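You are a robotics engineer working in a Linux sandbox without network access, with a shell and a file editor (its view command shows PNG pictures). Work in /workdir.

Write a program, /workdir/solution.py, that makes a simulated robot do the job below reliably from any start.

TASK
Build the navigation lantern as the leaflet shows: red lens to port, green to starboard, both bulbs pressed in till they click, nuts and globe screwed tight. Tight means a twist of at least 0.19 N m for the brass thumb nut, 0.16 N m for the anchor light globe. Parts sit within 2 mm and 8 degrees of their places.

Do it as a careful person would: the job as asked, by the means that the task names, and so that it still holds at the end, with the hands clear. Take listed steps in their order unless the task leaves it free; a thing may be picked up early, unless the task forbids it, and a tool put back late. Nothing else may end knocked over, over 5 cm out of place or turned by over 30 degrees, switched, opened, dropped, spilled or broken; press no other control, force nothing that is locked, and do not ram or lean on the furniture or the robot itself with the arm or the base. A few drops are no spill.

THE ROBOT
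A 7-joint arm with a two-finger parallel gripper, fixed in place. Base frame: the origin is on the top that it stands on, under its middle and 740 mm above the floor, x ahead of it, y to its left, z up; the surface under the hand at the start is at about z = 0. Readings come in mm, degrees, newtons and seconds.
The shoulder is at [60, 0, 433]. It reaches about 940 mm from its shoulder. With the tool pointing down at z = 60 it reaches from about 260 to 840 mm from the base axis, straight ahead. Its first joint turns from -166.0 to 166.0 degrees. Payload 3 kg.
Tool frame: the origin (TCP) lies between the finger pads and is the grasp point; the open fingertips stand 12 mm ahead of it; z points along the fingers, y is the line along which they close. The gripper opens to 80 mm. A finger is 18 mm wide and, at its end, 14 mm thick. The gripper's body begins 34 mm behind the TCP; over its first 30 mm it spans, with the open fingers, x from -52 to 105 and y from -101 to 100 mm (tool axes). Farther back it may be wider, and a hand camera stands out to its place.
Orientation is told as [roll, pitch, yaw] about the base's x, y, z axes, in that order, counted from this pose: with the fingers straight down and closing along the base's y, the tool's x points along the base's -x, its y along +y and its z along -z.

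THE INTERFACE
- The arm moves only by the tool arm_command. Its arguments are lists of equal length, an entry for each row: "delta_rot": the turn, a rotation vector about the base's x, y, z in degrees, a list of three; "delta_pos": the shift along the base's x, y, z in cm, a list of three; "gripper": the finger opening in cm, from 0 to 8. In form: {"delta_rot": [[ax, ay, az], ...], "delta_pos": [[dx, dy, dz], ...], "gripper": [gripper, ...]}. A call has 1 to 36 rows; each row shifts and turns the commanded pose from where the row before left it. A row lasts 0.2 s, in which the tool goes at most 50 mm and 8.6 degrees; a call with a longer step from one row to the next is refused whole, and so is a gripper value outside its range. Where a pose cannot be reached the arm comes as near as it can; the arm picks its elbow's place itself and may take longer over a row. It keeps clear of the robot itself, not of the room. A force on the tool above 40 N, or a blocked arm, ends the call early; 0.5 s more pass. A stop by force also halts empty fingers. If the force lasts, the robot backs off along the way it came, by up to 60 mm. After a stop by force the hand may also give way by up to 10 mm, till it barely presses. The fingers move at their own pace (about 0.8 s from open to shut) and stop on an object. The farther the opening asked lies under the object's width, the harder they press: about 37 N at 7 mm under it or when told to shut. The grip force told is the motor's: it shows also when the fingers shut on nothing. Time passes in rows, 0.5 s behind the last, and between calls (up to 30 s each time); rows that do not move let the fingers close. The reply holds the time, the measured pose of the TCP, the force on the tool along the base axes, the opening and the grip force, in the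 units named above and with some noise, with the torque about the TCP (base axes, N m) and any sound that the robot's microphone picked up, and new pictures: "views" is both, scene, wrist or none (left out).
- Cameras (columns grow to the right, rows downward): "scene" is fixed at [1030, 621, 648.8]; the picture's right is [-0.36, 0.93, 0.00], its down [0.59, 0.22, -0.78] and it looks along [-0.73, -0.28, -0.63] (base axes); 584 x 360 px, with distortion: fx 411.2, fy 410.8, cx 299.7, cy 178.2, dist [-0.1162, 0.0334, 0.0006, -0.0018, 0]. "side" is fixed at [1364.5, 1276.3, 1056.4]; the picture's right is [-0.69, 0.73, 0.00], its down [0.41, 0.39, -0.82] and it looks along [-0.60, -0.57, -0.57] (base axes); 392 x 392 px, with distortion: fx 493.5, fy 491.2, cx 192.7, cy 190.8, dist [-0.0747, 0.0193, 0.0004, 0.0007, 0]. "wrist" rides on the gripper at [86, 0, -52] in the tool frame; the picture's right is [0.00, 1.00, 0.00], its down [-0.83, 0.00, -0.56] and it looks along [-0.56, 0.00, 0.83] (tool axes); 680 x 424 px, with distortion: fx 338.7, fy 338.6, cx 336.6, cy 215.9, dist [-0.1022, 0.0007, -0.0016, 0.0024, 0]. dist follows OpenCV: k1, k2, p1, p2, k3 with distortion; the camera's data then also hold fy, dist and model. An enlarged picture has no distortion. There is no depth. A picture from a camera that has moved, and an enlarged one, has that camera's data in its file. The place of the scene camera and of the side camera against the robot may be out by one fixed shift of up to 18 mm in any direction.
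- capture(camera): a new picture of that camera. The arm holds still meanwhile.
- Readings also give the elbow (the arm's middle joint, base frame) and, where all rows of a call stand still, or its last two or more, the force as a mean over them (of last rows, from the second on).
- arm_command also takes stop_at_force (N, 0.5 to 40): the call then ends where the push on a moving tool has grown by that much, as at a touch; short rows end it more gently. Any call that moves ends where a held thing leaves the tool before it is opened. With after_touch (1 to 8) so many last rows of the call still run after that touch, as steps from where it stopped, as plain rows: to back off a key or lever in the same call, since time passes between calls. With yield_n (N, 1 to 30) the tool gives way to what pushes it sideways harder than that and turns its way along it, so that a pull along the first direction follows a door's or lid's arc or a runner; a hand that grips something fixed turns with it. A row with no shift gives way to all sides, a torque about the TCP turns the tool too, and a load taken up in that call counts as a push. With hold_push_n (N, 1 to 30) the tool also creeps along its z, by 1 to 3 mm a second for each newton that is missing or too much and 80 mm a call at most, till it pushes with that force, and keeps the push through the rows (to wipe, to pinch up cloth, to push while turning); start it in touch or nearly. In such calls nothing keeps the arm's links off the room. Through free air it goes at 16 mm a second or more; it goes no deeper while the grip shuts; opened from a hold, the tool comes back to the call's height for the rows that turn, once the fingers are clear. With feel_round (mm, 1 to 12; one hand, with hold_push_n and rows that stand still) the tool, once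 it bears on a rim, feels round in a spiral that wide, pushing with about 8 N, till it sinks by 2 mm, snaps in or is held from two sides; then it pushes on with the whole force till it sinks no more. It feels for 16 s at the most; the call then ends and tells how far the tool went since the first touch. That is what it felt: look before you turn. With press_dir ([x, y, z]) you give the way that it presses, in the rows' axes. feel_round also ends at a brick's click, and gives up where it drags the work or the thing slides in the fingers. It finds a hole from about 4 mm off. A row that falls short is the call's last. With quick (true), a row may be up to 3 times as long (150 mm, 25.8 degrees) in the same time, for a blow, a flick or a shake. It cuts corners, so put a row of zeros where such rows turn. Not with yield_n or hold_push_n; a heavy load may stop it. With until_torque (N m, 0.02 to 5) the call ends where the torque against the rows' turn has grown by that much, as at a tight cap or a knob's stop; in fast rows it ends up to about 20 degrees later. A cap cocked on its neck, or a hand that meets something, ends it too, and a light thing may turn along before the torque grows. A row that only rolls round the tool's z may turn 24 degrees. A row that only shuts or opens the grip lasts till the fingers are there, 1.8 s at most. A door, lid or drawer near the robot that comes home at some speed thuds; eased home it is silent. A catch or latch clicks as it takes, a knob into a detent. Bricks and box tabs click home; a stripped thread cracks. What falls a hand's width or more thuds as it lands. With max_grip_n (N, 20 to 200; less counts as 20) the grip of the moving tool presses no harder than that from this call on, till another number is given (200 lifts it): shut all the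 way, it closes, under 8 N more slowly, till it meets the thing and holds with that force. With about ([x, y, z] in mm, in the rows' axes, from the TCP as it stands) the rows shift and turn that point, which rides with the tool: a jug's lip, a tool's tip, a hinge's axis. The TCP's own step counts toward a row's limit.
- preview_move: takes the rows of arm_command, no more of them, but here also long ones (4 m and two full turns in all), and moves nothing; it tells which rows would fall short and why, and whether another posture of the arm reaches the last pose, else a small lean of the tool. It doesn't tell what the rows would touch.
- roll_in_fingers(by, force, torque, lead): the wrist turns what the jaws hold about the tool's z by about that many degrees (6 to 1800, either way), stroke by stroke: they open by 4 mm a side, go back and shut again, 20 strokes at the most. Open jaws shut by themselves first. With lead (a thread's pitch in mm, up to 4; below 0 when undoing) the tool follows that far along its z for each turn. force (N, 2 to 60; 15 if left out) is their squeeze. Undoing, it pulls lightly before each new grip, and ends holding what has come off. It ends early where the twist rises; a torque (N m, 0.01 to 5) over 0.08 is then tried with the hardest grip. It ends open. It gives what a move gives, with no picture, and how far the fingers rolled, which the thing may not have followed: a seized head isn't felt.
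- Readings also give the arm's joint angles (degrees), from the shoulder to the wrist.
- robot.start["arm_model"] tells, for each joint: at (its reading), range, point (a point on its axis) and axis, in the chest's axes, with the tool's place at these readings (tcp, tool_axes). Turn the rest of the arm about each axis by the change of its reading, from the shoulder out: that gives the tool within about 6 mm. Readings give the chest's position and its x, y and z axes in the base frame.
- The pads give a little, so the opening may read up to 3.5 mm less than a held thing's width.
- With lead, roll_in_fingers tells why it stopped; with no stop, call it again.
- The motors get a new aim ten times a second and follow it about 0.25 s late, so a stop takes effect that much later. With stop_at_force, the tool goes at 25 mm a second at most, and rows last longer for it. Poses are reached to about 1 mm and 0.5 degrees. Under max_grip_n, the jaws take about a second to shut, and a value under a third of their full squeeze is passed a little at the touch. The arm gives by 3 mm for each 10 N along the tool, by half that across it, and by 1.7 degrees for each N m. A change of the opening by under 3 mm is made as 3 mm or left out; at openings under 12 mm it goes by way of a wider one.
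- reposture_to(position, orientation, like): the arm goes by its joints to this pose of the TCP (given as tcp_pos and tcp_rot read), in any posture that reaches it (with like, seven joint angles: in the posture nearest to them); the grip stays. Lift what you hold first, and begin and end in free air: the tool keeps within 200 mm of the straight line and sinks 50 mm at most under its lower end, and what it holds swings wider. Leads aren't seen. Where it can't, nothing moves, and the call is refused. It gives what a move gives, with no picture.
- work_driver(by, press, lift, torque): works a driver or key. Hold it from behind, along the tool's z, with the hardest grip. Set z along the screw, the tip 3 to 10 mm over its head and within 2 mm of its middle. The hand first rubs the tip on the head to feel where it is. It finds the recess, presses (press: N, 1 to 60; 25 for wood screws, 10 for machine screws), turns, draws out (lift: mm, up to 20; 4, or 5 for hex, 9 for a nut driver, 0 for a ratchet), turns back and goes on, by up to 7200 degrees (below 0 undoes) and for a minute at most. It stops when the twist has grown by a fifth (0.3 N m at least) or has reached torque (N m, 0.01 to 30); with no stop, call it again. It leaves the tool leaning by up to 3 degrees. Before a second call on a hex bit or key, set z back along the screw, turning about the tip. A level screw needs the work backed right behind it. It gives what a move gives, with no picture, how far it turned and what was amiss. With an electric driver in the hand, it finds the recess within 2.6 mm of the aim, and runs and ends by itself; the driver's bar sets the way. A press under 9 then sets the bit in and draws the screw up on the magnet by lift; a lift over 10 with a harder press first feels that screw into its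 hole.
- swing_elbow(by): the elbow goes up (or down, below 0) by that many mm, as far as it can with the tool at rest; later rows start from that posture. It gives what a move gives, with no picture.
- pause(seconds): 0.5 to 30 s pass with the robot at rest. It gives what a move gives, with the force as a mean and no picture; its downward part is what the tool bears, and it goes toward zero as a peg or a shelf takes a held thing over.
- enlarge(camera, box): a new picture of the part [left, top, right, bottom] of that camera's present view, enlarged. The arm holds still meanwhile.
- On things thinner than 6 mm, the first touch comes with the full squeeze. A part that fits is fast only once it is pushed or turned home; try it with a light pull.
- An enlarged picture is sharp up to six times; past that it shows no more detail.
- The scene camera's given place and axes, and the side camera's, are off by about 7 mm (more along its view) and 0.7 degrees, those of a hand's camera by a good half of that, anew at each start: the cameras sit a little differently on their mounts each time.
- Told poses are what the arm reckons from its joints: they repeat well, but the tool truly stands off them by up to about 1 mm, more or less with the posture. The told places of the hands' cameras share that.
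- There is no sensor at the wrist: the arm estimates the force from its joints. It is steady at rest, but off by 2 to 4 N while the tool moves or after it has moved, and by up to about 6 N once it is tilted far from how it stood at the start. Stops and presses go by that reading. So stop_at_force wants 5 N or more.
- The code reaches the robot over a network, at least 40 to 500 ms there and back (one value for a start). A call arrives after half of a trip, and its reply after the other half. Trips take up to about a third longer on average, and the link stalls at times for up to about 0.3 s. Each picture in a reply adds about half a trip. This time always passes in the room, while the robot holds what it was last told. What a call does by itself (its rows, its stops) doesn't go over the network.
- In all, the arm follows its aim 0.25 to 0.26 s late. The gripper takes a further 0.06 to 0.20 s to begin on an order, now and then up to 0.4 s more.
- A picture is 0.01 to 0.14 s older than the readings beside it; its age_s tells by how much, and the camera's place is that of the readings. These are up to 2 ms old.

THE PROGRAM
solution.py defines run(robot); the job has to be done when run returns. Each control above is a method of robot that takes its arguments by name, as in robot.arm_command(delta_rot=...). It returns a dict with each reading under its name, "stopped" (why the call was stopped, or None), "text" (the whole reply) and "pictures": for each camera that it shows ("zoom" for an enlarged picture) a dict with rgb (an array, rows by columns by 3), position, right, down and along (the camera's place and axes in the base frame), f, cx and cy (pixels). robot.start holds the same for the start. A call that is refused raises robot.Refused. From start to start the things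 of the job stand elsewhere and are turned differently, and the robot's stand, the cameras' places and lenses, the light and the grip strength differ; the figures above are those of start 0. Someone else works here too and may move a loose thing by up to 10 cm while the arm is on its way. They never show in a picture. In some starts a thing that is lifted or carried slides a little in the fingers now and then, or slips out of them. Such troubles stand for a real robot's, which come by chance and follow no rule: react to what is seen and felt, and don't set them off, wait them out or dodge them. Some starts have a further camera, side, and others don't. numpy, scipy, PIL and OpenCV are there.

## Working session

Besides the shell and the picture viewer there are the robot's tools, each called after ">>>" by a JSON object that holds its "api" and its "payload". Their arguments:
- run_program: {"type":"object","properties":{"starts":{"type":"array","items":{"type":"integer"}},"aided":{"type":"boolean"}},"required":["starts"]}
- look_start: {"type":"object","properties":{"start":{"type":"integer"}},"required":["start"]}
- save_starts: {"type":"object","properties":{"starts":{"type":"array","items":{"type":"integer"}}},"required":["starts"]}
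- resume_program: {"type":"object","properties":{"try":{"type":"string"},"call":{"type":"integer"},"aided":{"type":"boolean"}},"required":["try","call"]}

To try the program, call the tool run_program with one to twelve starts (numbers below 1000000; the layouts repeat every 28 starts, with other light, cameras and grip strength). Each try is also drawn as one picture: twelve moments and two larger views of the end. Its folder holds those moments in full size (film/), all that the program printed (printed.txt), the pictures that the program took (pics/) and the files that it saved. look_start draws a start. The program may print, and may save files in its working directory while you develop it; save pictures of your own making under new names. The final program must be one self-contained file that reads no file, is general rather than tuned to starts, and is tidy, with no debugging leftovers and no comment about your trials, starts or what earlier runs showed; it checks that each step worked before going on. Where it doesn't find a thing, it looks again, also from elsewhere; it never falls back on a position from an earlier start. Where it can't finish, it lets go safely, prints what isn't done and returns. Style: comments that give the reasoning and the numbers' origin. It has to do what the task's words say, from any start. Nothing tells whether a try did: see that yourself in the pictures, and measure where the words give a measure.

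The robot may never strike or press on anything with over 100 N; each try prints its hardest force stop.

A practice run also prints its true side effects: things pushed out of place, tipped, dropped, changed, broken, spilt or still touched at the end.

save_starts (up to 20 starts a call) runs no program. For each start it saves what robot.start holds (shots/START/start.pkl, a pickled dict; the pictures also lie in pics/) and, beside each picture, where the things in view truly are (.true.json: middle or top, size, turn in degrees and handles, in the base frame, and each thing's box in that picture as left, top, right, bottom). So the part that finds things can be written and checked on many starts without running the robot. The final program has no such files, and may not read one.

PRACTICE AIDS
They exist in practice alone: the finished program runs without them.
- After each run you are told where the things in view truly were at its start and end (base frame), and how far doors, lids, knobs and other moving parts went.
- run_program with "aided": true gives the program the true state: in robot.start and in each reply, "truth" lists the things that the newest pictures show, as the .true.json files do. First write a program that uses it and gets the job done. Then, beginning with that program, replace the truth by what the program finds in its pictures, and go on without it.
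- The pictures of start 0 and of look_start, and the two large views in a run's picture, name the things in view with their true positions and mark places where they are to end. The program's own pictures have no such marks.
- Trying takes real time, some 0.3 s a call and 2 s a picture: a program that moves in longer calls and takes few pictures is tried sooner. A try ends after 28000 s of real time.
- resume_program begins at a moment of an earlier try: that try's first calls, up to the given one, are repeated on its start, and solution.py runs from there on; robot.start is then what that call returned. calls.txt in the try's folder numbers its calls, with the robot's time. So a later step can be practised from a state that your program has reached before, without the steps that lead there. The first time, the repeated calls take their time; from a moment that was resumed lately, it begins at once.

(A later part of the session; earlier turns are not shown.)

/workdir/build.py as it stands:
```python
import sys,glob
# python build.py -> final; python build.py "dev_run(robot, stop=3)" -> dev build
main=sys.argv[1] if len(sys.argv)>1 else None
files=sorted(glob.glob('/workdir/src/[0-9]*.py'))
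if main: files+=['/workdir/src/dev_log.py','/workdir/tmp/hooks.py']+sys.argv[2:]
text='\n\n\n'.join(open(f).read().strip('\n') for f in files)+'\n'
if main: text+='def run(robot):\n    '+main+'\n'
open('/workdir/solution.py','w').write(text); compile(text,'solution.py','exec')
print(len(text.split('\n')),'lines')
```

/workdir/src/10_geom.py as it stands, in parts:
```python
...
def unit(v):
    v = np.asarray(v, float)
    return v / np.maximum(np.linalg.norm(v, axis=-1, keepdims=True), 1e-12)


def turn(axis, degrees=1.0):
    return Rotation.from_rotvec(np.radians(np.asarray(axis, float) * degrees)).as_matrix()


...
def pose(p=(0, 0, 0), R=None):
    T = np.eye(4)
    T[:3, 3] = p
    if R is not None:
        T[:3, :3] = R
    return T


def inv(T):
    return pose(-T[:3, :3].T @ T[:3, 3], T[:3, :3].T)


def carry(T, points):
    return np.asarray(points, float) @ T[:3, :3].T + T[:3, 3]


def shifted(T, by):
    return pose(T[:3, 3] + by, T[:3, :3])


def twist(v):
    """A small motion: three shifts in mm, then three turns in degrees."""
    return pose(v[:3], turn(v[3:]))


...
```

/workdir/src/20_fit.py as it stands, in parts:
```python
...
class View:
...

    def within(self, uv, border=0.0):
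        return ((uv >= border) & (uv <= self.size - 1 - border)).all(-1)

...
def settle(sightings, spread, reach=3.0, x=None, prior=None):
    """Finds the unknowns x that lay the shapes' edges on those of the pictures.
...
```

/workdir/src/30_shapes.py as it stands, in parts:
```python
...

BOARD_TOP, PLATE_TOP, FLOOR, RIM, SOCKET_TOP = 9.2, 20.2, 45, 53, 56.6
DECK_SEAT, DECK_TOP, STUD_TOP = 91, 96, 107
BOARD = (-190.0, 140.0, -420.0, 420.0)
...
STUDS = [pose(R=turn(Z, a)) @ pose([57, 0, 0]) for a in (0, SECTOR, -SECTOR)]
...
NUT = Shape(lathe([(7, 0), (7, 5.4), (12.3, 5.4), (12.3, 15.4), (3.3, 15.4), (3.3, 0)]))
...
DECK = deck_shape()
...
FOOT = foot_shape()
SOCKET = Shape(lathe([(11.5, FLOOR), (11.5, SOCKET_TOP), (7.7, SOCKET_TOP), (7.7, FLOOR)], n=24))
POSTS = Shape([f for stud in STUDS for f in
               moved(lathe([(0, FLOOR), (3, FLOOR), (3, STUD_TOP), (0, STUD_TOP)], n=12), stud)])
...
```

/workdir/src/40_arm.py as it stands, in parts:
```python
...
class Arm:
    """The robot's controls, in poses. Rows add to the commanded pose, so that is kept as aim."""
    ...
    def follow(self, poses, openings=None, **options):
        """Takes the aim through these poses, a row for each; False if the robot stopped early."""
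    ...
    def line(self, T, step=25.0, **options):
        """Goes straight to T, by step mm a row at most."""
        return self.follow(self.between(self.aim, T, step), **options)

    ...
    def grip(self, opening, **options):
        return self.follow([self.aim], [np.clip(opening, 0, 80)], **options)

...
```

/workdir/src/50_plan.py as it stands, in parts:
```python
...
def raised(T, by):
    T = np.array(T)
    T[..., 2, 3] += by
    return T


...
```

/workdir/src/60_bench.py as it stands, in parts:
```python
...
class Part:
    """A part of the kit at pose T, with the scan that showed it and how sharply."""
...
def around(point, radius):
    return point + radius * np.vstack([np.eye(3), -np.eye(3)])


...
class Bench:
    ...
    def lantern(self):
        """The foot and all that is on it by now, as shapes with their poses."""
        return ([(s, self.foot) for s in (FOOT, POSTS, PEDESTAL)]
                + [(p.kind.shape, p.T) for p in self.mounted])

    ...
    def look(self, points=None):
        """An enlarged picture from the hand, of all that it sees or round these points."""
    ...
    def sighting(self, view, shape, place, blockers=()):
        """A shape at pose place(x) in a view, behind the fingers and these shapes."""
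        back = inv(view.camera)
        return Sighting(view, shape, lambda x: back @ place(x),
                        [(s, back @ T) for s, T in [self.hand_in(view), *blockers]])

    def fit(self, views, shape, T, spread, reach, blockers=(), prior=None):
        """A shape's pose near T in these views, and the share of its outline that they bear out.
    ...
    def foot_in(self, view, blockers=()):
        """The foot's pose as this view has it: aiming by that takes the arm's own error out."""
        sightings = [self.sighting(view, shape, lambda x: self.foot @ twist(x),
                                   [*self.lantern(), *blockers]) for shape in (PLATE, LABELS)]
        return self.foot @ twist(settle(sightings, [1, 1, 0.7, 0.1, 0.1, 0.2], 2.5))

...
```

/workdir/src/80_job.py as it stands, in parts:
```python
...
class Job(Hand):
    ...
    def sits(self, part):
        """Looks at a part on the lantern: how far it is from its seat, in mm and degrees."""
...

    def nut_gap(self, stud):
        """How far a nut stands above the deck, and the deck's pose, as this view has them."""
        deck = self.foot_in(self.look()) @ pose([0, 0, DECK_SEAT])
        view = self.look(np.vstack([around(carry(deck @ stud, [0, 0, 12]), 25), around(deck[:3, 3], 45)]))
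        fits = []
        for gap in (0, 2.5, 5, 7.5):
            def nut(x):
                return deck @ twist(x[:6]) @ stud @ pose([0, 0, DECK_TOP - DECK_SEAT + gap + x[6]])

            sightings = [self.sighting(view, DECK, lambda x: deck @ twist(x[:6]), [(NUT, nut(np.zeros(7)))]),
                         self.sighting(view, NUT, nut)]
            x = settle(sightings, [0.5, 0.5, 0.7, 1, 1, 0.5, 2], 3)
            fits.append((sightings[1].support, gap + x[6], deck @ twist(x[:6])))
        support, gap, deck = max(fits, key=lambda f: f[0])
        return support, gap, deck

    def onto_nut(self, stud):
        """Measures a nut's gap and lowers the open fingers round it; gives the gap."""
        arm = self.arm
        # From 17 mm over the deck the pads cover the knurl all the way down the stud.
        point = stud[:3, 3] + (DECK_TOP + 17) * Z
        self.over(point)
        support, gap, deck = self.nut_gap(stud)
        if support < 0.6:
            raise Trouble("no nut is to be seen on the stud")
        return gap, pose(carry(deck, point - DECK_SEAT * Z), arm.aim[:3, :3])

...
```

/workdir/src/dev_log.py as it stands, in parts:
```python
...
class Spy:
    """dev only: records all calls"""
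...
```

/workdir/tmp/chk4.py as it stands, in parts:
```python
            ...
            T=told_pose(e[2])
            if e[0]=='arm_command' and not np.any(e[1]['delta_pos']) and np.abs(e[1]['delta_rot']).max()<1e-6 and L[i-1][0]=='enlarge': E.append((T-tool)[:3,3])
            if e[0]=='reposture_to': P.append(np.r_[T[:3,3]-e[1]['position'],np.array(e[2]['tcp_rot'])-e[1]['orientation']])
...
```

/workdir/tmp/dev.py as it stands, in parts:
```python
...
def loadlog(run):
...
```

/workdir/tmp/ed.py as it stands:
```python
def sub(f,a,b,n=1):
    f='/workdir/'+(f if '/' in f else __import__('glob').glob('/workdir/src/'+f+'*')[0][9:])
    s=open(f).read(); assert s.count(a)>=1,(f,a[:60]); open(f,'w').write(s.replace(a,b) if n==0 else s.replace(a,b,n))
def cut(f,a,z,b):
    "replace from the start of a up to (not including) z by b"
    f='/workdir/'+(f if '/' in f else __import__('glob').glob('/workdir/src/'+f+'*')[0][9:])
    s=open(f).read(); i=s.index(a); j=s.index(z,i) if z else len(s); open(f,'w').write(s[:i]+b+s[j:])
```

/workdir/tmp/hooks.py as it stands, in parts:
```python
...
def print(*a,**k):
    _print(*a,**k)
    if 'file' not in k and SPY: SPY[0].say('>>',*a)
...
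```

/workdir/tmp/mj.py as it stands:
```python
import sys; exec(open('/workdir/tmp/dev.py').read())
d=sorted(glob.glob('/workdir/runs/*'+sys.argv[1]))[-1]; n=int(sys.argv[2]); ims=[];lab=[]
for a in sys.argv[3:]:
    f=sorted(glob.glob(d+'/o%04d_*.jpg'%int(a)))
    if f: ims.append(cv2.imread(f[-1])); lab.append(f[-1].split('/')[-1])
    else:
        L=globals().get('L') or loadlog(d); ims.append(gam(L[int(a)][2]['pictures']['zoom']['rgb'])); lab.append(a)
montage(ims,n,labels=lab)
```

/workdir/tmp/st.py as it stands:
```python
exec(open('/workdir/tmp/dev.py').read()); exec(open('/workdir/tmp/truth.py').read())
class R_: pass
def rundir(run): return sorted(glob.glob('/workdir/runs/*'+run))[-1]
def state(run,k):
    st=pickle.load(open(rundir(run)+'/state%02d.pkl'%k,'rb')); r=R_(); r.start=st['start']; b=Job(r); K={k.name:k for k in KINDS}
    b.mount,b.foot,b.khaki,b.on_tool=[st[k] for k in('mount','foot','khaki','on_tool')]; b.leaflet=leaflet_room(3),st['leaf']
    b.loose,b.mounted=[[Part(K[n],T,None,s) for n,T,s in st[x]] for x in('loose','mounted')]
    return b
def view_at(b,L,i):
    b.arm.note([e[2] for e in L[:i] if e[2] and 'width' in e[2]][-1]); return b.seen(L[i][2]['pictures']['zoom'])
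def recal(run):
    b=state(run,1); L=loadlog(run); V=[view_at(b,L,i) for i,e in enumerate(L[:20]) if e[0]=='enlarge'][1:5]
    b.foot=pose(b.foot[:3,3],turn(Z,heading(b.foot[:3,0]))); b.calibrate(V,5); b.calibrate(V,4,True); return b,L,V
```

```bash
cd /workdir && n=$(grep -n "meet the robot" runs/*025_start2/trace.txt | head -1 | cut -d: -f1); sed -n "$((n-7)),$((n+12))p" runs/*025_start2/trace.txt | sed -e 's/ M\[[^]]*\]//; s/mean force: \[[^]]*\]//; s/arm_command //' | cut -c1-330; cat tmp/plan1.py | head -30
```

```text
287 reposture_to {position: [213.1,120.4,166.6],orientation: [-20.0,34.0,-0.0]} -> t590 p[213.1,120.3,166.8] r[-19.5,34.0,0.3] F[-2.5,1.2,0.2] w80.0 g0.1  stops so far: 1, the hardest at 40 N
288 {n: 2,d: [0.0,0.0,-60.0],r: [0.0,0.0,0.0],g: 80.0} -> t591 p[212.8,120.2,106.5] r[-19.8,34.2,0.2] F[-1.8,1.4,0.2] w80.0 g0.0  stops so far: 1, the hardest at 40 N
289 enlarge {camera: wrist,box: [88,44,633,384]} ->   1.08 times; it has an f, cx and cy of its own
   # notice 0.7s ['nut r0 [171.1,82.7,15.5] s1.9'] gone ['nut']
   # plan 0.6s nut cost 6.9 final False w25 o37 T0 tilt 37>38 to [331.3,174.6,9.1] r0
290 {n: 1,d: [0.0,0.0,30.0],r: [0.0,0.0,0.0],g: 80.0} -> t593 p[212.8,120.5,136.4] r[-19.7,33.9,0.3] F[-1.2,0.6,1.9] w80.0 g0.1  stops so far: 1, the hardest at 40 N
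291 reposture_to {position: [171.1,82.7,131.5],orientation: [-3.9,41.3,-2.4]} -> t594 p[171.3,82.5,131.5] r[-3.7,41.5,-2.4] F[-2.0,1.6,-1.7] w80.0 g0.1  stops so far: 1, the hardest at 40 N
292 {n: 2,d: [0.0,0.0,-45.0],r: [3.0,-4.0,0.0],g: 80.0} -> t595 p[171.2,82.1,108.0] r[-0.7,38.1,-0.6] F[-2.8,1.3,-1.8] w80.0 g0.1  out of reach, approached as far as the arm can: row 1 (row 1: the arm would meet the robot's body; short by 6.0 mm and 1.0 degrees) | stops so far: 1, the hardest at 40 N
   # >> Trouble: stopped on the way: row 1 (row 1: the arm would meet the robot's body; short by 6.0 mm and 1.0 degrees)
293 {n: 4,d: [0.0,0.0,60.0],r: [-5.9,8.0,-0.0],g: 80.0} -> t596 p[170.9,82.7,143.9] r[-5.4,42.8,-3.6] F[-1.8,1.5,-1.9] w80.0 g0.0  out of reach, approached as far as the arm can: row 3 (row 3: the arm would meet the robot's body; short by 9.0 mm and 2.0 degrees) | stops so far: 1, the hardest at 40 N
   # >> Trouble: stopped on the way up: row 3 (row 3: the arm would meet the robot's body; short by 9.0 mm and 2.0 degrees)
294 {n: 4,d: [0.0,0.0,60.0],r: [-3.0,4.0,-0.0],g: 80.0} -> t597 p[170.9,82.7,143.8] r[-5.4,42.9,-3.6] F[-1.9,1.3,-2.1] w80.0 g0.2  out of reach, approached as far as the arm can: row 1 (row 1: the arm would meet the robot's body; short by 15.0 mm and 2.0 degrees) | stops so far: 1, the hardest at 40 N
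   # >> Trouble: stopped on the way up: row 1 (row 1: the arm would meet the robot's body; short by 15.0 mm and 2.0 degrees)
295 {n: 4,d: [0.0,0.0,60.0],r: [-3.0,4.0,-0.0],g: 80.0} -> t598 p[170.9,82.6,143.7] r[-5.4,42.9,-3.6] F[-2.0,1.4,-2.0] w80.0 g0.0  out of reach, approached as far as the arm can: row 1 (row 1: the arm would meet the robot's body; short by 15.0 mm and 2.0 degrees) | stops so far: 1, the hardest at 40 N
   # >> Trouble: stopped on the way up: row 1 (row 1: the arm would meet the robot's body; short by 15.0 mm and 2.0 degrees)
296 {n: 4,d: [0.0,0.0,60.0],r: [-3.0,4.0,-0.0],g: 80.0} -> t599 p[170.9,82.7,143.8] r[-5.4,42.9,-3.6] F[-1.7,1.3,-1.9] w80.0 g0.1  out of reach, approached as far as the arm can: row 1 (row 1: the arm would meet the robot's body; short by 15.0 mm and 2.0 degrees) | stops so far: 1, the hardest at 40 N
   # >> Trouble: stopped on the way up: row 1 (row 1: the arm would meet the robot's body; short by 15.0 mm and 2.0 degrees)
297 {n: 4,d: [0.0,0.0,60.0],r: [-3.0,4.0,-0.0],g: 80.0} -> t600 p[170.9,82.7,143.8] r[-5.4,42.9,-3.6] F[-1.9,1.5,-2.0] w80.0 g0.0  out of reach, approached as far as the arm can: row 1 (row 1: the arm would meet the robot's body; short by 15.0 mm and 2.0 degrees) | stops so far: 1, the hardest at 40 N
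   # >> Trouble: stopped on the way up: row 1 (row 1: the arm would meet the robot's body; short by 15.0 mm and 2.0 degrees)
   # >> NOT DONE 12 put the starboard nut on
exec(open('/workdir/tmp/dev.py').read()); exec(open('/workdir/tmp/truth.py').read())
for n in [int(a) for a in sys.argv[1:]]:
    s=pickle.load(open(f'/workdir/shots/{n}/start.pkl','rb')); chain=Chain(s)
    foot,parts=true_world(truth_of(n)); parts=[list(p)+[False] for p in parts]; st=statics(foot); out=[]; t0=time.time()
    for i,kind in enumerate(ORDER):
        c=[p for p in parts if p[0] is kind and not p[2]]
        if not c: out.append(kind.name+':missing'); continue
        p=c[0]; g=Ground(foot,st+[carry(o[1],o[0].shape.triangles) for o in parts if o is not p]); seats=seats_for(kind,foot,i)
        txt=''
        for _ in range(4):
            m=choose_carry(chain,g,foot,kind,p[1],seats) or choose_carry(chain,g,foot,kind,p[1],seats,list_picks(chain,g,kind,p[1],(-15,15,-30,30,-45,45)))
            if m is None: txt+='FAIL%s'%carry(inv(foot)@p[1],kind.shape.middle).round(); break
            ta=angle((p[1]@m.grasp)[:3,2],-Z); tb=angle((m.target@m.grasp)[:3,2],-Z)
            if m.cost>(8 if m.final else 13) or (not m.final and (m.touch or m.cost>6) and not("bulb" in kind.name and _==0)): txt+='(%d>%d w%d%s a%d c%.0f)'%(round(ta),round(tb),m.width,'T'*int(m.touch),np.linalg.norm(rotvec(inv(m.reach)@m.grasp)),m.cost)
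            p[1]=m.target
            if m.final: break
        p[1]=seats[0]; p[2]=True
        if txt: out.append(kind.name+txt)
    print(n,'%.0fs'%(time.time()-t0),' '.join(out),flush=True)
```

```bash
cd /workdir && for s in 1 2 4; do grep -n -m1 "stops so far" runs/*025_start$s/trace.txt | cut -c1-300; done; cat > tmp/j4.py <<'E'
exec(open('/workdir/tmp/st.py').read())
L=loadlog('025_start2')
print(L[0][2]['arm_model']['range'])
for i in range(280,298):
    e=L[i]
    if e[2] and 'joint angles' in e[2] and e[0]!='enlarge': print(i,e[0][:6],e[2]['joint angles'],e[2]['tcp_pos'],'SHORT' if 'out of reach' in e[2]['text'] else '')
for run in ('025_start1','025_start2','025_start4'):
    L=loadlog(run); J=np.array([e[2]['joint angles'] for e in L if e[2] and 'joint angles' in e[2]]); print(J.min(0),J.max(0))
E
python tmp/j4.py
```

```text
264:183 arm_command {n: 1,d: [0.0,0.0,0.0],r: [0.0,0.0,0.0],g: 0.0,max_grip_n: 30} -> t352 p[360.4,195.7,26.2] r[0.0,-0.1,-30.0] F[-0.8,1.1,-0.2] M[-0.12,-0.04,-0.03] w40.6 g27.7 stopped in row 1: the force on the tool passed its limit at 40 N (the readings are from after the stop); the commanded po
[[-164.0, 164.0], [-99.0, 99.0], [-164.0, 164.0], [6.0, 174.0], [-164.0, 164.0], [-33.0, 179.0], [-209.0, 119.0]]
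280 arm_co [85.8, 32.9, -19.5, 131.6, 32.2, 19.8, 94.8] [298.8, 446.8, 111.8] 
281 arm_co [88.6, 28.4, -23.0, 133.3, 28.8, 22.7, 97.3] [299.0, 446.6, 141.8] 
282 repost [62.1, 25.5, -0.3, 134.4, -0.2, 20.3, 76.9] [299.9, 447.0, 143.3] 
283 arm_co [62.2, 25.5, -0.3, 134.4, 0.0, 20.3, 76.9] [299.9, 447.1, 143.4] 
286 arm_co [62.2, 20.8, -0.3, 135.5, -0.1, 23.8, 76.9] [299.2, 446.5, 173.3] 
287 repost [39.8, 3.1, -3.1, 165.7, 3.4, 49.8, 27.2] [213.1, 120.3, 166.8] 
288 arm_co [36.3, 18.1, 0.5, 162.4, 3.7, 38.3, 26.8] [212.8, 120.2, 106.5] 
290 arm_co [36.3, 10.6, 0.5, 164.5, 3.3, 43.5, 27.2] [212.8, 120.5, 136.4] 
291 repost [25.1, 9.4, 0.6, 172.5, 23.3, 39.8, 3.1] [171.3, 82.5, 131.5] 
292 arm_co [23.7, 15.1, 4.0, 172.6, 31.1, 30.8, -4.1] [171.2, 82.1, 108.0] SHORT
293 arm_co [25.5, 6.5, -0.5, 172.4, 20.4, 44.2, 6.3] [170.9, 82.7, 143.9] SHORT
294 arm_co [25.5, 6.6, -0.5, 172.4, 20.4, 44.2, 6.2] [170.9, 82.7, 143.8] SHORT
295 arm_co [25.5, 6.6, -0.5, 172.4, 20.4, 44.2, 6.2] [170.9, 82.6, 143.7] SHORT
296 arm_co [25.5, 6.6, -0.5, 172.4, 20.4, 44.2, 6.2] [170.9, 82.7, 143.8] SHORT
297 arm_co [25.5, 6.6, -0.5, 172.4, 20.4, 44.2, 6.2] [170.9, 82.7, 143.8] SHORT
[-140.4   -6.8  -43.    46.7  -82.   -26.7 -206.5] [-40.2  83.3  17.2 172.6  89.2  69.5 110. ]
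[  23.7  -15.1  -29.    36.7  -95.4  -27.8 -199. ] [ 88.7  84.6   4.5 172.6  64.9  65.2 105.1]
[   1.9  -26.9  -44.9   51.5  -56.3  -23.7 -194.7] [104.9  79.8  31.7 171.6  85.7  83.5 113.1]
```

```bash
cd /workdir && W=210 ./trc 025_start2 176 190 | grep -v "^   # STATE"; python tmp/mj.py 025_start2 2 180 187 2>&1 | tail -1
```

```text
176 {n: 1,d: [0.0,0.0,-15.0],g: 12.6} -> t332 p[382.2,205.5,123.7] r[0.0,-0.2,-134.9] F[-0.9,0.8,0.3] w12.5 g0.0  
177 {n: 1,d: [0.0,0.0,0.0],g: 80.0} -> t333 p[382.1,205.4,123.7] r[0.0,-0.2,-134.9] F[-0.7,1.0,0.1] w79.9 g0.0  
178 LOOK [98,88,579,388]
   # notice 2.2s ['deck r0 [369.5,194.5,17.4] s2.3', 'nut r0 [279.1,137.6,16.1] s1.6', 'nut r0 [271.1,202.6,16.2] s1.8'] gone ['deck', 'nut', 'nut']
   # plan 0.2s deck cost 0.1 final True w40 o52 T0 tilt 0>0 to [321.1,394.5,91.4] r0
179 JUMP -> t343 p[360.5,195.0,86.5] r[0.4,-0.2,-30.0] F[0.2,2.0,0.7] w79.9 g0.0  
180 LOOK [0,0,680,424]
   # notice 1.7s ['deck r0 [369.4,194.9,17.0] s1.6'] gone ['deck']
181 {n: 1,d: [0.0,0.0,0.0],g: 52.0} -> t346 p[360.5,195.0,86.4] r[0.4,-0.2,-30.0] F[0.3,2.2,0.7] w53.5 g0.1  
182 {n: 16,d: [-0.1,0.4,-60.4],r: [-0.0,0.1,-0.0],g: 52.0,stop_at_force: 8} -> t350 p[360.8,195.7,26.3] r[0.2,-0.1,-30.0] F[-1.3,0.6,2.4] w53.5 g0.0  
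183 {n: 1,d: [0.0,0.0,0.0],g: 0.0,max_grip_n: 30} -> t352 p[360.4,195.7,26.2] r[0.0,-0.1,-30.0] F[-0.8,1.1,-0.2] w40.6 g27.7 stopped in row 1: the force on the tool passed its limit at 40 N (the readings are fr
184 {n: 4,d: [0.0,0.0,60.0],g: 0.0} -> t353 p[360.7,195.3,86.6] r[0.0,-0.1,-30.0] F[-1.4,-0.5,-1.4] w40.6 g27.9  stops so far: 1, the hardest at 40 N
185 LOOK [0,0,680,424]
   # inhand deck 0.89 [-1.4  0.  -0.1  0.2  0.3 -0.5] w 40.6
186 {n: 2,d: [0.0,0.0,45.0],g: 0.0} -> t354 p[360.0,196.4,131.4] r[0.0,-0.1,-29.9] F[-0.8,0.5,-0.7] w40.6 g27.4  stops so far: 1, the hardest at 40 N
187 JUMP -> t357 p[321.8,393.5,154.1] r[0.1,-0.1,-30.0] F[-0.2,0.9,-0.1] w40.6 g28.1  stops so far: 1, the hardest at 40 N
188 LOOK [0,0,680,424]
   # inhand deck 0.84 [ 0.1  0.   0.1  0.1 -0.2  0.1] w 40.6
189 LOOK [0,0,680,424]
   # foot [-0.31  0.15  0.19  0.13 -0.    0.03]
190 {n: 1,d: [-1.4,0.5,0.0],r: [0.3,-0.2,-0.4],g: 0.0} -> t359 p[319.8,395.3,154.4] r[0.5,0.0,-30.3] F[0.3,0.4,0.3] w40.6 g26.8  stops so far: 1, the hardest at 40 N
KeyError: 'zoom'
```

```bash
cd /workdir
cat > tmp/tq.py <<'E'
def tq(robot):
    robot=Spy(robot); a=Arm(robot); a.line(raised(a.aim,30))
    def roll(by,**o):
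        n=int(abs(by)/23)+1; j=a.joints[6]; ok=a.follow([a.aim@pose(R=turn(Z,by*k/n)) for k in range(1,n+1)],**o); return ok,a.joints[6]-j
    roll(-185-a.joints[6]); s=[]
    for k in range(12): roll(22); s.append(a.torque[2])
    for k in range(6): roll(-22); s.append(a.torque[2])
    print('steps',np.round(s,2).tolist())
    for th in (0.1,0.15,0.2,0.25):
        out=[]
        for k in range(7):
            roll(-185-a.joints[6]); a.grip(34); ok,d=roll(280,until_torque=th); out.append('-' if ok else int(d))
        print(th,out)
E
python build.py "tq(robot)" tmp/tq.py
```

```text
2139 lines
```

>>> {"api": "run_program", "payload": {"starts": [0,1]}}

```text
start 0: the program ran to its end; ended at 249 s after 104 calls; force stops 0; side effects: none; picture: runs/026_start0/film.png
truly, at the start (base frame, mm): light screen middle [323.0, 419.0, 32.0], turned 44.0 degrees; light screen middle [545.0, 281.0, 32.0], turned -17.0 degrees; red side lens middle [690.0, 367.0, 32.0], turned 104.0 degrees; white stern lens middle [700.0, 300.0, 32.0], turned -71.0 degrees; green side lens middle [501.0, 441.0, 32.0], turned -69.0 degrees; lantern deck middle [195.0, 231.0, 18.0], turned 180.0 degrees; large lantern bulb middle [426.0, 162.0, 21.0], turned 0.0 degrees; small lantern bulb middle [236.0, 324.0, 18.0], turned -94.0 degrees; brass thumb nut middle [166.0, 343.0, 17.0], turned 10.0 degrees; brass thumb nut middle [261.0, 379.0, 17.0], turned -147.0 degrees; brass thumb nut middle [92.0, 408.0, 17.0], turned 131.0 degrees; anchor light globe middle [13.0, 364.0, 37.0], turned -106.0 degrees; lantern foot middle [395.0, 280.0, 58.0], turned 180.0 degrees; lantern kit board middle [395.0, 305.0, 9.0], turned 180.0 degrees
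truly, at the end (base frame, mm): light screen middle [323.0, 419.0, 32.0], turned 44.0 degrees; light screen middle [545.0, 281.0, 32.0], turned -17.0 degrees; red side lens middle [690.0, 367.0, 32.0], turned 104.0 degrees; white stern lens middle [700.0, 300.0, 32.0], turned -71.0 degrees; green side lens middle [501.0, 441.0, 32.0], turned -69.0 degrees; lantern deck middle [195.0, 231.0, 18.0], turned 180.0 degrees; large lantern bulb middle [426.0, 162.0, 21.0], turned 0.0 degrees; small lantern bulb middle [236.0, 324.0, 18.0], turned -94.0 degrees; brass thumb nut middle [166.0, 343.0, 17.0], turned 10.0 degrees; brass thumb nut middle [261.0, 379.0, 17.0], turned -147.0 degrees; brass thumb nut middle [92.0, 408.0, 17.0], turned 131.0 degrees; anchor light globe middle [13.0, 364.0, 37.0], turned -106.0 degrees; lantern foot middle [395.0, 280.0, 58.0], turned 180.0 degrees; lantern kit board middle [395.0, 305.0, 9.0], turned 180.0 degrees
steps [0.04, 0.04, -0.04, 0.06, 0.11, 0.07, -0.07, 0.1, -0.03, -0.02, 0.03, 0.06, 0.03, 0.0, 0.07, 0.01, 0.02, 0.08]
0.1 [233, 8, 39, '-', 207, 58, 11]
0.15 ['-', 68, '-', 84, '-', 120, '-']
0.2 ['-', '-', '-', '-', '-', '-', '-']
0.25 ['-', '-', '-', '-', '-', '-', '-']

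start 1: the program ran to its end; ended at 225 s after 104 calls; force stops 0; side effects: none; picture: runs/026_start1/film.png
truly, at the start (base frame, mm): light screen middle [176.0, -470.0, 32.0], turned -18.0 degrees; light screen middle [-6.0, -620.0, 32.0], turned 80.0 degrees; red side lens middle [261.0, -666.0, 32.0], turned 27.0 degrees; white stern lens middle [362.0, -639.0, 32.0], turned 146.0 degrees; green side lens middle [284.0, -802.0, 32.0], turned -144.0 degrees; lantern deck middle [-123.0, -398.0, 18.0], turned 135.0 degrees; large lantern bulb middle [67.0, -690.0, 21.0], turned 25.0 degrees; small lantern bulb middle [-51.0, -311.0, 18.0], turned -130.0 degrees; brass thumb nut middle [74.0, -339.0, 17.0], turned -140.0 degrees; brass thumb nut middle [21.0, -259.0, 17.0], turned -50.0 degrees; brass thumb nut middle [-122.0, -267.0, 17.0], turned -104.0 degrees; anchor light globe middle [-133.0, -170.0, 37.0], turned -99.0 degrees; lantern leaflet middle [-153.0, -691.0, 133.0], turned 135.0 degrees; lantern foot middle [53.0, -506.0, 58.0], turned 135.0 degrees; lantern kit board middle [71.0, -488.0, 9.0], turned 135.0 degrees
truly, at the end (base frame, mm): light screen middle [176.0, -470.0, 32.0], turned -18.0 degrees; light screen middle [-6.0, -620.0, 32.0], turned 80.0 degrees; red side lens middle [261.0, -666.0, 32.0], turned 27.0 degrees; white stern lens middle [362.0, -639.0, 32.0], turned 146.0 degrees; green side lens middle [284.0, -802.0, 32.0], turned -144.0 degrees; lantern deck middle [-123.0, -398.0, 18.0], turned 135.0 degrees; large lantern bulb middle [67.0, -690.0, 21.0], turned 25.0 degrees; small lantern bulb middle [-51.0, -311.0, 18.0], turned -130.0 degrees; brass thumb nut middle [74.0, -339.0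, 17.0], turned -140.0 degrees; brass thumb nut middle [21.0, -259.0, 17.0], turned -50.0 degrees; brass thumb nut middle [-122.0, -267.0, 17.0], turned -104.0 degrees; anchor light globe middle [-133.0, -170.0, 37.0], turned -99.0 degrees; lantern leaflet middle [-153.0, -691.0, 133.0], turned 135.0 degrees; lantern foot middle [53.0, -506.0, 58.0], turned 135.0 degrees; lantern kit board middle [71.0, -488.0, 9.0], turned 135.0 degrees
steps [0.04, -0.1, 0.04, -0.09, 0.04, -0.13, -0.06, 0.02, 0.08, 0.05, -0.05, -0.07, 0.08, 0.03, -0.03, 0.08, 0.06, 0.09]
0.1 ['-', '-', '-', '-', 4, '-', '-']
0.15 ['-', '-', 76, 44, 84, '-', '-']
0.2 ['-', '-', '-', '-', '-', '-', '-']
0.25 ['-', '-', 30, '-', '-', 132, '-']
```

```bash
cd /workdir && cp -r src src_bak6 && cat > tmp/e1.py <<'E'
exec(open('/workdir/tmp/ed.py').read())
sub('30',"""BOARD_TOP, PLATE_TOP, FLOOR, RIM, SOCKET_TOP = 9.2, 20.2, 45, 53, 56.6
DECK_SEAT, DECK_TOP, STUD_TOP = 91, 96, 107""","""BOARD_TOP, PLATE_TOP, FLOOR, RIM, SOCKET_TOP = 9.2, 20.2, 45.7, 53, 56.6
DECK_SEAT, DECK_TOP, STUD_TOP = 91.4, 95.3, 107""")
cut('80','    def nut_gap(self','    def onto_nut(','''    def nut_gap(self, stud):
        """How far a nut stands above a level deck, how far the deck tips, and the foot's pose."""
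        foot = self.foot_in(self.look())
        view = self.look(np.vstack([around(carry(foot @ stud, [0, 0, STUD_TOP]), 25),
                                    around(carry(foot, [0, 0, DECK_SEAT]), 45)]))

        # The unknowns: what the foot's pose errs, the deck's pose in its play, and the gap.
        def deck(x):
            # The deck tips about the lenses' edge, so its middle rises by 0.7 mm to the degree.
            rise = 0.7 * np.linalg.norm(x[6:8])
            return foot @ pose(x[:3] + (DECK_SEAT + rise) * Z) @ twist(x[3:9])

        def nut(x):
            return foot @ pose(x[:3] + (DECK_TOP + x[9]) * Z) @ stud

        fits = []
        for gap in (0, 2.5, 5, 7.5):
            x = np.r_[np.zeros(9), gap]
            sightings = [self.sighting(view, DECK, deck, [(NUT, nut(x))]),
                         self.sighting(view, NUT, nut)]
            x = settle(sightings, [0.3, 0.3, 0.3, 0.3, 0.3, 0.2, 1.5, 1.5, 0.4, 20], 3, x)
            fits.append((sightings[1].support, x))
        support, x = max(fits, key=lambda f: f[0])
        return support, x, shifted(foot, foot[:3, :3] @ x[:3]), deck(x), nut(x)

''')
E
python tmp/e1.py; cat > tmp/gap.py <<'E'
exec(open('/workdir/tmp/st.py').read()); import re
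for run in sys.argv[1:]:
    b,L,V=recal(run); lines=open(rundir(run)+'/trace.txt').read().split('\n'); last=sorted(glob.glob(rundir(run)+'/state*.pkl'))[-1]; s=state(run,int(last[-6:-4]))
    M=[Part(p.kind,b.foot@inv(s.foot)@p.T) for p in s.mounted]; k=0; stud=0; ng=0; print(run)
    for j,l in enumerate(lines):
        if '# DONE' in l: n=int(l.split()[2])+1; stud=(n-8)//2 if n<14 else (n-14)%3; ng=0
        if '# gap' in l and ng<(4 if n<14 else 2) and n<17:
            ng+=1; i=int(lines[j-1].split()[0]); vs=[view_at(b,L,i-1),view_at(b,L,i)]; b.look=lambda *a:vs.pop(0); b.mounted=M[:7]; sup,x,F,D,N=b.nut_gap(STUDS[stud])
            print('  step',n,'call',i,'s%.2f gap %.2f lug %.2f'%(sup,x[9],(inv(F)@D@STUDS[stud])[2,3]-DECK_SEAT),x[:9].round(1))
E
python tmp/gap.py 025_start2 025_start4 025_start1
```

```text
025_start2
  step 9 call 224 s0.96 gap 7.16 lug 0.17 [-0.2 -0.4  0.1 -0.6  0.3  0.1  0.3  0.1  0.3]
  step 9 call 238 s0.99 gap 1.23 lug 0.10 [ 0.1  0.1 -0.  -0.6 -0.1 -0.   0.1 -0.   0.2]
  step 9 call 246 s0.95 gap 0.67 lug 0.17 [-0.1  0.   0.  -0.4 -0.1  0.  -0.1 -0.1  0.2]
  step 11 call 271 s0.96 gap 6.51 lug 0.30 [-0.4 -0.2  0.1 -0.2  0.2  0.1  0.1 -0.4  0.1]
  step 11 call 285 s0.90 gap 1.39 lug -0.13 [-0.8  0.7 -0.1  0.4 -0.4 -0.1 -0.4 -0.6  0.1]
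025_start4
  step 9 call 252 s0.90 gap 7.62 lug 0.10 [-0.1 -1.1  0.1 -1.3  0.4  0.   0.2  0.1  0.1]
  step 9 call 266 s0.95 gap 1.62 lug 0.15 [-0.1  0.1 -0.1 -0.6 -0.2 -0.  -0.2 -0.  -0.1]
  step 9 call 275 s0.92 gap 0.03 lug -0.94 [-0.3 -0.2  0.4 -0.2 -0.1  0.2  0.   3.8  0.1]
  step 11 call 300 s0.94 gap 5.48 lug 3.94 [-0.1 -0.   0.4 -0.2 -0.4  0.2 -0.3  3.7  0.1]
  step 11 call 309 s0.92 gap 4.54 lug 0.13 [-0.8  0.3  0.7  0.9  0.1  0.3 -1.5  0.3 -0.1]
  step 11 call 319 s0.89 gap 3.14 lug 1.76 [-0.6  0.1  0.5  0.3  0.3  0.2 -0.5  1.8 -0.7]
  step 13 call 344 s1.00 gap 5.36 lug 2.59 [ 0.2 -0.1  0.3 -0.3  0.5  0.1 -0.2  2.  -0.5]
  step 13 call 355 s0.91 gap 2.99 lug 1.43 [-0.9 -0.4  0.4  0.6  0.6  0.2  0.5  1.6 -0.5]
  step 14 call 358 s0.98 gap -0.05 lug -0.53 [ 0.2  0.2  0.1 -0.5  0.2  0.1 -0.3  2.  -0.5]
  step 14 call 366 s0.94 gap 0.12 lug -0.48 [-0.  -0.3  0.3 -0.5  0.4  0.1  0.1  2.1 -0.4]
  step 15 call 417 s1.00 gap 2.69 lug 2.01 [-0.2  0.4  0.2 -0.2  0.1  0.1 -0.2  2.  -0.3]
  step 15 call 425 s0.95 gap 1.88 lug 1.53 [-0.1  0.4  0.3 -0.1 -0.   0.1 -0.4  1.6 -0. ]
  step 16 call 428 s0.93 gap 3.53 lug 2.36 [ 0.4 -0.4  0.5 -0.7  0.7  0.2  0.   2.  -0.6]
  step 16 call 436 s0.96 gap 1.91 lug 1.46 [-0.2  0.   0.4 -0.2  0.4  0.2  0.5  1.6 -0.5]
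025_start1
  step 9 call 317 s0.94 gap 7.45 lug 0.09 [ 0.2 -0.5  0.3 -1.2 -0.   0.1 -0.1  0.2  0.1]
  step 9 call 331 s0.98 gap 1.59 lug 0.39 [-0.1  0.   0.2 -0.5 -0.3  0.1 -0.1 -0.2 -0.1]
  step 9 call 339 s0.97 gap 0.87 lug 0.39 [-0.2  0.   0.2 -0.5 -0.3  0.1 -0.  -0.2 -0.1]
  step 11 call 377 s0.97 gap 6.17 lug 0.02 [-0.3  0.3  0.1 -0.4 -0.2  0.  -0.1 -0.2  0.1]
  step 11 call 392 s0.94 gap 1.47 lug -0.07 [-0.5  1.2  0.1 -0.1 -1.   0.  -0.4 -0.6 -0.1]
  step 13 call 416 s0.94 gap 6.49 lug 0.00 [-0.6  0.1 -0.  -0.1 -0.1 -0.   0.3 -0.7  0.2]
  step 13 call 430 s0.91 gap 1.43 lug 0.11 [-0.6  0.8  0.   0.  -0.7  0.   0.1 -0.5  0.1]
  step 14 call 433 s0.96 gap 0.69 lug 0.50 [ 0.1 -0.  -0.  -0.8 -0.1 -0.   0.2 -0.3 -0.1]
  step 14 call 441 s0.95 gap 0.45 lug 0.03 [-0.2  0.2  0.1 -0.6 -0.3  0.  -0.3  0.3 -0.1]
  step 15 call 652 s0.89 gap 1.32 lug 0.36 [ 0.4  0.2  0.4 -1.3 -0.4  0.2 -0.1  0.3 -0. ]
  step 15 call 660 s0.97 gap 0.38 lug -0.16 [-0.4  0.3 -0.1 -0.4 -0.1 -0.  -0.4 -0.1 -0.2]
  step 16 call 799 s0.94 gap 0.74 lug 0.09 [-0.5 -0.1  0.3 -0.4 -0.1  0.1  0.2 -0.  -0. ]
  step 16 call 807 s0.93 gap 1.61 lug 0.11 [-0.6 -0.9  0.3 -0.5  0.7  0.1  0.1 -0.3  0. ]
```

```bash
cd /workdir && cat > tmp/e2.py <<'E'
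exec(open('/workdir/tmp/ed.py').read())
sub('80',"""            x = np.r_[np.zeros(9), gap]
            sightings = [self.sighting(view, DECK, deck, [(NUT, nut(x))]),
                         self.sighting(view, NUT, nut)]
            x = settle(sightings, [0.3, 0.3, 0.3, 0.3, 0.3, 0.2, 1.5, 1.5, 0.4, 20], 3, x)
""","""            x = np.r_[np.zeros(9), gap, 0]
            sightings = [self.sighting(view, DECK, deck, [(NUT, nut(x))]),
                         self.sighting(view, NUT, lambda x: view.nearer(nut(x), NUT, x[10]))]
            x = settle(sightings, [0.3, 0.3, 0.3, 0.3, 0.3, 0.2, 1.5, 1.5, 0.4, 20, 3], 3, x)
""")
sub('20','''    def within(self''','''    def nearer(self, T, shape, by):
        """A shape's pose moved toward the camera. Glare and blur make a shape look larger or
        smaller, and so nearer or farther, than it is: a fit leaves that to an unknown of its own.
        """
        return shifted(T, by * unit(self.camera[:3, 3] - carry(T, shape.middle)))

    def within(self''')
E
python tmp/e2.py; sed -i 's/x\[:9\].round(1)/np.r_[x[:9],x[10]].round(1)/' tmp/gap.py; python tmp/gap.py 025_start2 025_start4 025_start1 | sed 's/  step//; s/call //' | tr -s ' '
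```

```text
025_start2
 9 224 s0.92 gap 6.85 lug 0.16 [-0.3 -0. 0.1 -0.5 -0. 0. 0.3 0.1 0.3 1. ]
 9 238 s0.99 gap 1.58 lug 0.10 [-0.2 0.2 -0. -0.3 -0.2 -0. 0.1 -0. 0.2 -1. ]
 9 246 s0.97 gap 0.80 lug 0.17 [-0.2 0.1 0. -0.3 -0.1 0. -0.1 -0.1 0.2 -0.5]
 11 271 s0.95 gap 6.35 lug 0.28 [-0.3 -0. 0.1 -0.3 -0. 0.1 0.1 -0.4 0. 0.5]
 11 285 s0.88 gap 0.65 lug -0.15 [-0.1 0.5 -0.2 -0.2 -0.2 -0.1 -0.4 -0.6 0.1 1.4]
025_start4
 9 252 s0.86 gap 6.69 lug 0.05 [-0.8 -0.4 -0. -0.7 -0.3 -0. 0.3 0.2 0.1 1.8]
 9 266 s0.97 gap 1.97 lug 0.16 [-0.4 0. -0. -0.4 -0.1 -0. -0.2 -0. -0.1 -1.6]
 9 275 s0.93 gap -0.03 lug -0.94 [-0.2 -0.1 0.4 -0.2 -0.2 0.2 0. 3.8 0.1 0.2]
 11 300 s0.96 gap 5.56 lug 3.96 [-0.1 -0.1 0.4 -0.3 -0.3 0.2 -0.2 3.7 0.1 -0.4]
 11 309 s0.84 gap 3.70 lug -0.13 [ 0.2 0.6 0.5 0.4 -0.2 0.2 -1.5 -0.1 0.1 2. ]
 11 319 s0.85 gap 2.59 lug 1.66 [-0.2 0.3 0.5 -0. 0.1 0.2 -0.5 1.8 -0.7 1.2]
 13 344 s1.00 gap 5.75 lug 2.60 [ 0.1 0.3 0.3 -0.2 0.2 0.1 -0.2 2.1 -0.5 -0.9]
 13 355 s0.89 gap 2.02 lug 1.33 [-0.1 0.1 0.4 -0.1 0.2 0.2 0.5 1.5 -0.5 1.8]
 14 358 s0.98 gap 0.30 lug -0.53 [-0.2 0.2 0.1 -0.2 0.2 0.1 -0.3 2. -0.5 -1.6]
 14 366 s0.93 gap -0.18 lug -0.49 [-0. -0. 0.3 -0.5 0.1 0.1 0.1 2.1 -0.4 0.9]
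 15 417 s1.00 gap 2.90 lug 2.01 [-0.2 0.3 0.2 -0.2 0.3 0.1 -0.2 2. -0.3 -0.6]
 15 425 s0.95 gap 2.11 lug 1.52 [-0.1 0.2 0.3 -0.2 0.2 0.1 -0.4 1.6 -0. -0.9]
 16 428 s0.87 gap 2.67 lug 2.20 [-0.2 0.2 0.4 -0.2 0.3 0.2 0.1 2. -0.3 1.9]
 16 436 s0.96 gap 1.81 lug 1.44 [-0.3 0.1 0.3 -0.1 0.4 0.2 0.5 1.6 -0.5 0.1]
025_start1
 9 317 s0.90 gap 6.78 lug 0.05 [-0.4 -0.1 0.2 -0.6 -0.4 0.1 -0.1 0.2 0.1 1.5]
 9 331 s0.98 gap 1.61 lug 0.39 [-0.1 0. 0.2 -0.5 -0.3 0.1 -0.1 -0.2 -0.1 -0.1]
 9 339 s0.97 gap 0.86 lug 0.37 [-0.2 0. 0.2 -0.5 -0.3 0.1 -0.1 -0.2 -0.1 0. ]
 11 377 s0.98 gap 6.46 lug 0.02 [-0.4 0. 0. -0.4 0. 0. -0.1 -0.2 0.1 -0.9]
 11 392 s0.84 gap 0.35 lug -0.16 [ 0. 0.2 -0. -0.6 -0.2 -0. -0.5 -0.6 -0.1 2.5]
 13 416 s0.92 gap 6.29 lug 0.03 [-0.4 0.1 -0. -0.3 -0.1 -0. 0.2 -0.7 0.1 0.6]
 13 430 s0.89 gap 0.79 lug 0.10 [-0. 0.5 -0. -0.5 -0.4 -0. 0.1 -0.5 0.1 1.3]
 14 433 s0.94 gap 1.13 lug 0.51 [-0.3 0.1 -0. -0.4 -0.2 -0. 0.2 -0.3 -0.1 -1.4]
 14 441 s0.96 gap 0.76 lug 0.03 [-0.5 0.1 0.1 -0.4 -0.2 0. -0.3 0.3 -0.2 -0.9]
 15 652 s0.81 gap 0.40 lug 0.33 [-0.5 -0.1 0.3 -0.5 -0.2 0.1 -0.2 0.3 -0. 1.9]
 15 660 s0.96 gap 0.62 lug -0.16 [-0.4 0.1 -0.1 -0.4 0.1 -0. -0.4 -0.1 -0.2 -0.7]
 16 799 s0.95 gap 0.72 lug 0.09 [-0.5 -0.1 0.3 -0.4 -0.1 0.1 0.2 -0. -0. 0.2]
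 16 807 s0.87 gap 0.77 lug 0.02 [-0.5 -0. 0.2 -0.5 0. 0.1 0.2 -0.3 0. 2. ]
```

```bash
cd /workdir && cat > tmp/bias.py <<'E'
exec(open('/workdir/tmp/st.py').read())
for run in sys.argv[1:]:
    b,L,V=recal(run); lines=open(rundir(run)+'/trace.txt').read().split('\n')
    out=[]
    for shape in (FOOT,POSTS,SOCKET):
        T,s=b.fit(V,shape,b.foot,[1,1,1,.01,.01,.5],1.5,[x for x in b.lantern() if x[0] is not shape]); 
        S=[b.sighting(v,shape,lambda x:b.foot@twist(x),[x for x in b.lantern() if x[0] is not shape]) for v in V]; x=settle(S,[1,1,1,.01,.01,.5],1.5)
        out.append('%s s%.2f'%(x[[0,1,2,5]].round(2),np.mean([s.support for s in S])))
    last=sorted(glob.glob(rundir(run)+'/state*.pkl'))[-1]; s=state(run,int(last[-6:-4]))
    M=[Part(p.kind,b.foot@inv(s.foot)@p.T) for p in s.mounted]; k=0; D=[]
    for j,l in enumerate(lines):
        if '# sits' in l and k<7:
            i=int(lines[j-1].split()[0]); v=view_at(b,L,i); b.mounted=M[:k+1]; b.look=lambda *a:v; T,sup=b.sits(M[k]); D.append((b.foot[:3,:3].T@(T-M[k].T)[:3,3]).round(1)); k+=1
    print(run,*out); print('   ',*D)
E
python tmp/bias.py 025_start1 025_start2 025_start4 025_start6 | tr -s ' '
```

```text
025_start1 [-0.25 0.07 -1.01 -0.04] s0.88 [-0.25 0.21 -0.82 -0.11] s0.88 [-0.14 0.01 0.46 0.03] s0.97
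 [-0.3 0.2 1.2] [-0.1 -0.1 0.7] [ 0.9 -0.5 1.9] [-0.5 2.1 5.9] [-0. -0. 1.6] [0.1 0.3 1.1] [-0.5 -0.3 0.7]
025_start2 [-0.24 0.31 -1.56 0.18] s0.90 [ 0.02 0.26 -1.25 -0.16] s0.90 [-0.12 0.17 -0.05 -0.01] s0.99
 [-0.3 0.8 1. ] [-0.2 -0.3 0.8] [-0.1 -0.4 2.5] [-0.2 1. 0.7] [-0.4 -0.2 0.7] [-0.8 0.9 0.8] [-0.5 0.1 0.4]
025_start4 [-0.03 0.12 -1.31 -0.54] s0.83 [-0.07 0.08 -1.61 -0.03] s0.84 [ 0.05 0.03 0.32 -0.06] s0.98
 [-2.9 -0.6 -0.1] [ 0. -0.4 0.4] [-0.6 -0.3 0.4] [-3.9 2.4 0.7] [ 0.2 -0.2 0.9] [-0.1 0.4 1. ] [-0.8 0. 0.7]
025_start6 [-0.22 0. -1.88 0.13] s0.79 [-0.15 0.11 -2.03 0.14] s0.84 [-0.06 -0.01 -0.04 -0.08] s0.98
 
```

```bash
cd /workdir && grep -m2 "until_torque.*stopped" runs/026_start1/trace.txt | cut -c1-420; grep -h "feel_round" runs/*025_start[14]/trace.txt | grep -v sank | sed 's/.* g[0-9.]* //' | cut -c1-330; grep -h "feel_round" runs/*025_start4/trace.txt | grep sank | sed 's/.* g[0-9.]* //' | cut -c1-300 | sed -n '1p;6p'; grep -h "roll_in.*lead: 3" runs/*025_start[14]/trace.txt | cut -c1-300; grep -h "sits globe" runs/*025_start[14]/trace.txt
```

```text
35 arm_command {n: 13,d: [0.0,0.0,0.0],r: [0.0,0.0,-280.0],g: 34.0,until_torque: 0.1} -> t56 p[-215.0,-385.9,296.8] r[0.1,0.0,56.1] F[-0.4,-1.0,1.3] M[-0.01,-0.04,0.09] w34.0 g0.1 stopped in row 2: the torque grew by the amount asked; the commanded pose is now the measured one stopped in row 2: the torque grew by the amount asked; the commanded pose is now the measured one
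50 arm_command {n: 13,d: [0.0,0.0,0.0],r: [-0.4,0.3,-280.0],g: 34.0,until_torque: 0.15} -> t94 p[-214.9,-386.2,296.7] r[-0.1,-0.1,-16.2] F[-0.7,-0.8,0.5] M[0.02,-0.2,0.07] w34.0 g0.1 stopped in row 5: the torque grew by the amount asked; the commanded pose is now the measured one stopped in row 5: the torque grew by the amount asked; the commanded pose is now the measured one
 mean force: [-0.35, 1.33, 8.39] | the tool went since the first touch: [2.0, -0.5, -3.9]
 mean force: [-1.65, -0.87, 8.73] | the tool went since the first touch: [0.4, -2.2, -1.9]
 mean force: [-1.94, -0.94, 8.94] | the tool went since the first touch: [0.5, -2.0, -2.3]
 mean force: [-1.5, -0.56, 8.3] | the tool went since the first touch: [1.8, -1.4, -1.0]
 mean force: [-1.76, -0.08, 9.02] | the tool went since the first touch: [1.6, 1.9, -1.0]
 mean force: [-1.46, -0.36, 8.68] | the tool went since the first touch: [1.4, -1.8, -2.9]
 mean force: [-1.88, -0.99, 9.05] | the tool went since the first touch: [-2.5, 0.6, -0.9]
 mean force: [-1.22, -0.25, 8.84] | the tool went since the first touch: [-1.0, -1.2, -0.5]
 mean force: [-1.18, -0.4, 9.01] | the tool went since the first touch: [-0.9, -1.4, -0.4]
 mean force: [0.08, -1.47, 9.65] | the tool went since the first touch: [0.2, 0.0, -0.3]
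 mean force: [0.18, -0.97, 9.33] | the tool went since the first touch: [-0.1, -0.3, -0.5]
 mean force: [-0.98, 0.68, 9.99] | the tool went since the first touch: [0.0, 0.2, -0.5]
 mean force: [0.86, -1.06, 6.51] | the tool went since the first touch: [0.4, 0.5, -2.6]
stopped in row 2: it sank and bears again, or is held from two sides; the commanded pose is now the measured one mean force: [-0.08, -4.14, 4.75] | the tool went since the first touch: [-0.4, -0.1, -9.0] | stopped in row 2: it sank and bears again, or is held from two sides; the commanded pose is no
stopped in row 2: it sank and bears again, or is held from two sides; the commanded pose is now the measured one mean force: [-2.45, -2.49, 6.3] | the tool went since the first touch: [0.1, 0.1, -0.1] | stopped in row 2: it sank and bears again, or is held from two sides; the commanded pose is now t
1017 roll_in_fingers {by: 984.2360538384037,lead: 3.0,force: 30,torque: 0.35} -> t4587 p[52.7,-503.6,139.7] r[-0.3,-0.2,-107.2] F[0.2,0.1,2.0] M[-0.03,-0.18,-0.11] w67.0 g0.0 the twist at the wrist rose to the torque asked for mean force: [0.13, 0.04, 2.02] | fingers rolled: 706.0 | strokes: 6
751 roll_in_fingers {by: 1078.3372572886433,lead: 3.0,force: 30,torque: 0.35} -> t3097 p[394.4,280.1,141.7] r[0.4,0.0,30.7] F[0.8,-1.5,-1.9] M[0.28,-0.12,0.02] w66.1 g0.0 the twist at the wrist rose to the torque asked for mean force: [0.7, -1.51, -1.83] | fingers rolled: 740.0 | strokes: 6
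   # sits globe 0.75 [-1.7 -2.   5.2 -0.   0.2 -1. ]
   # sits globe 0.86 [ 1.   0.3 -2.   0.6 -0.8 -0.7]
   # sits globe 0.78 [ 2.7 -0.3  6.   1.1 -2.2 -1.5]
   # sits globe 0.85 [-0.5 -0.3 -0.4  0.1 -0.3  2.6]
```

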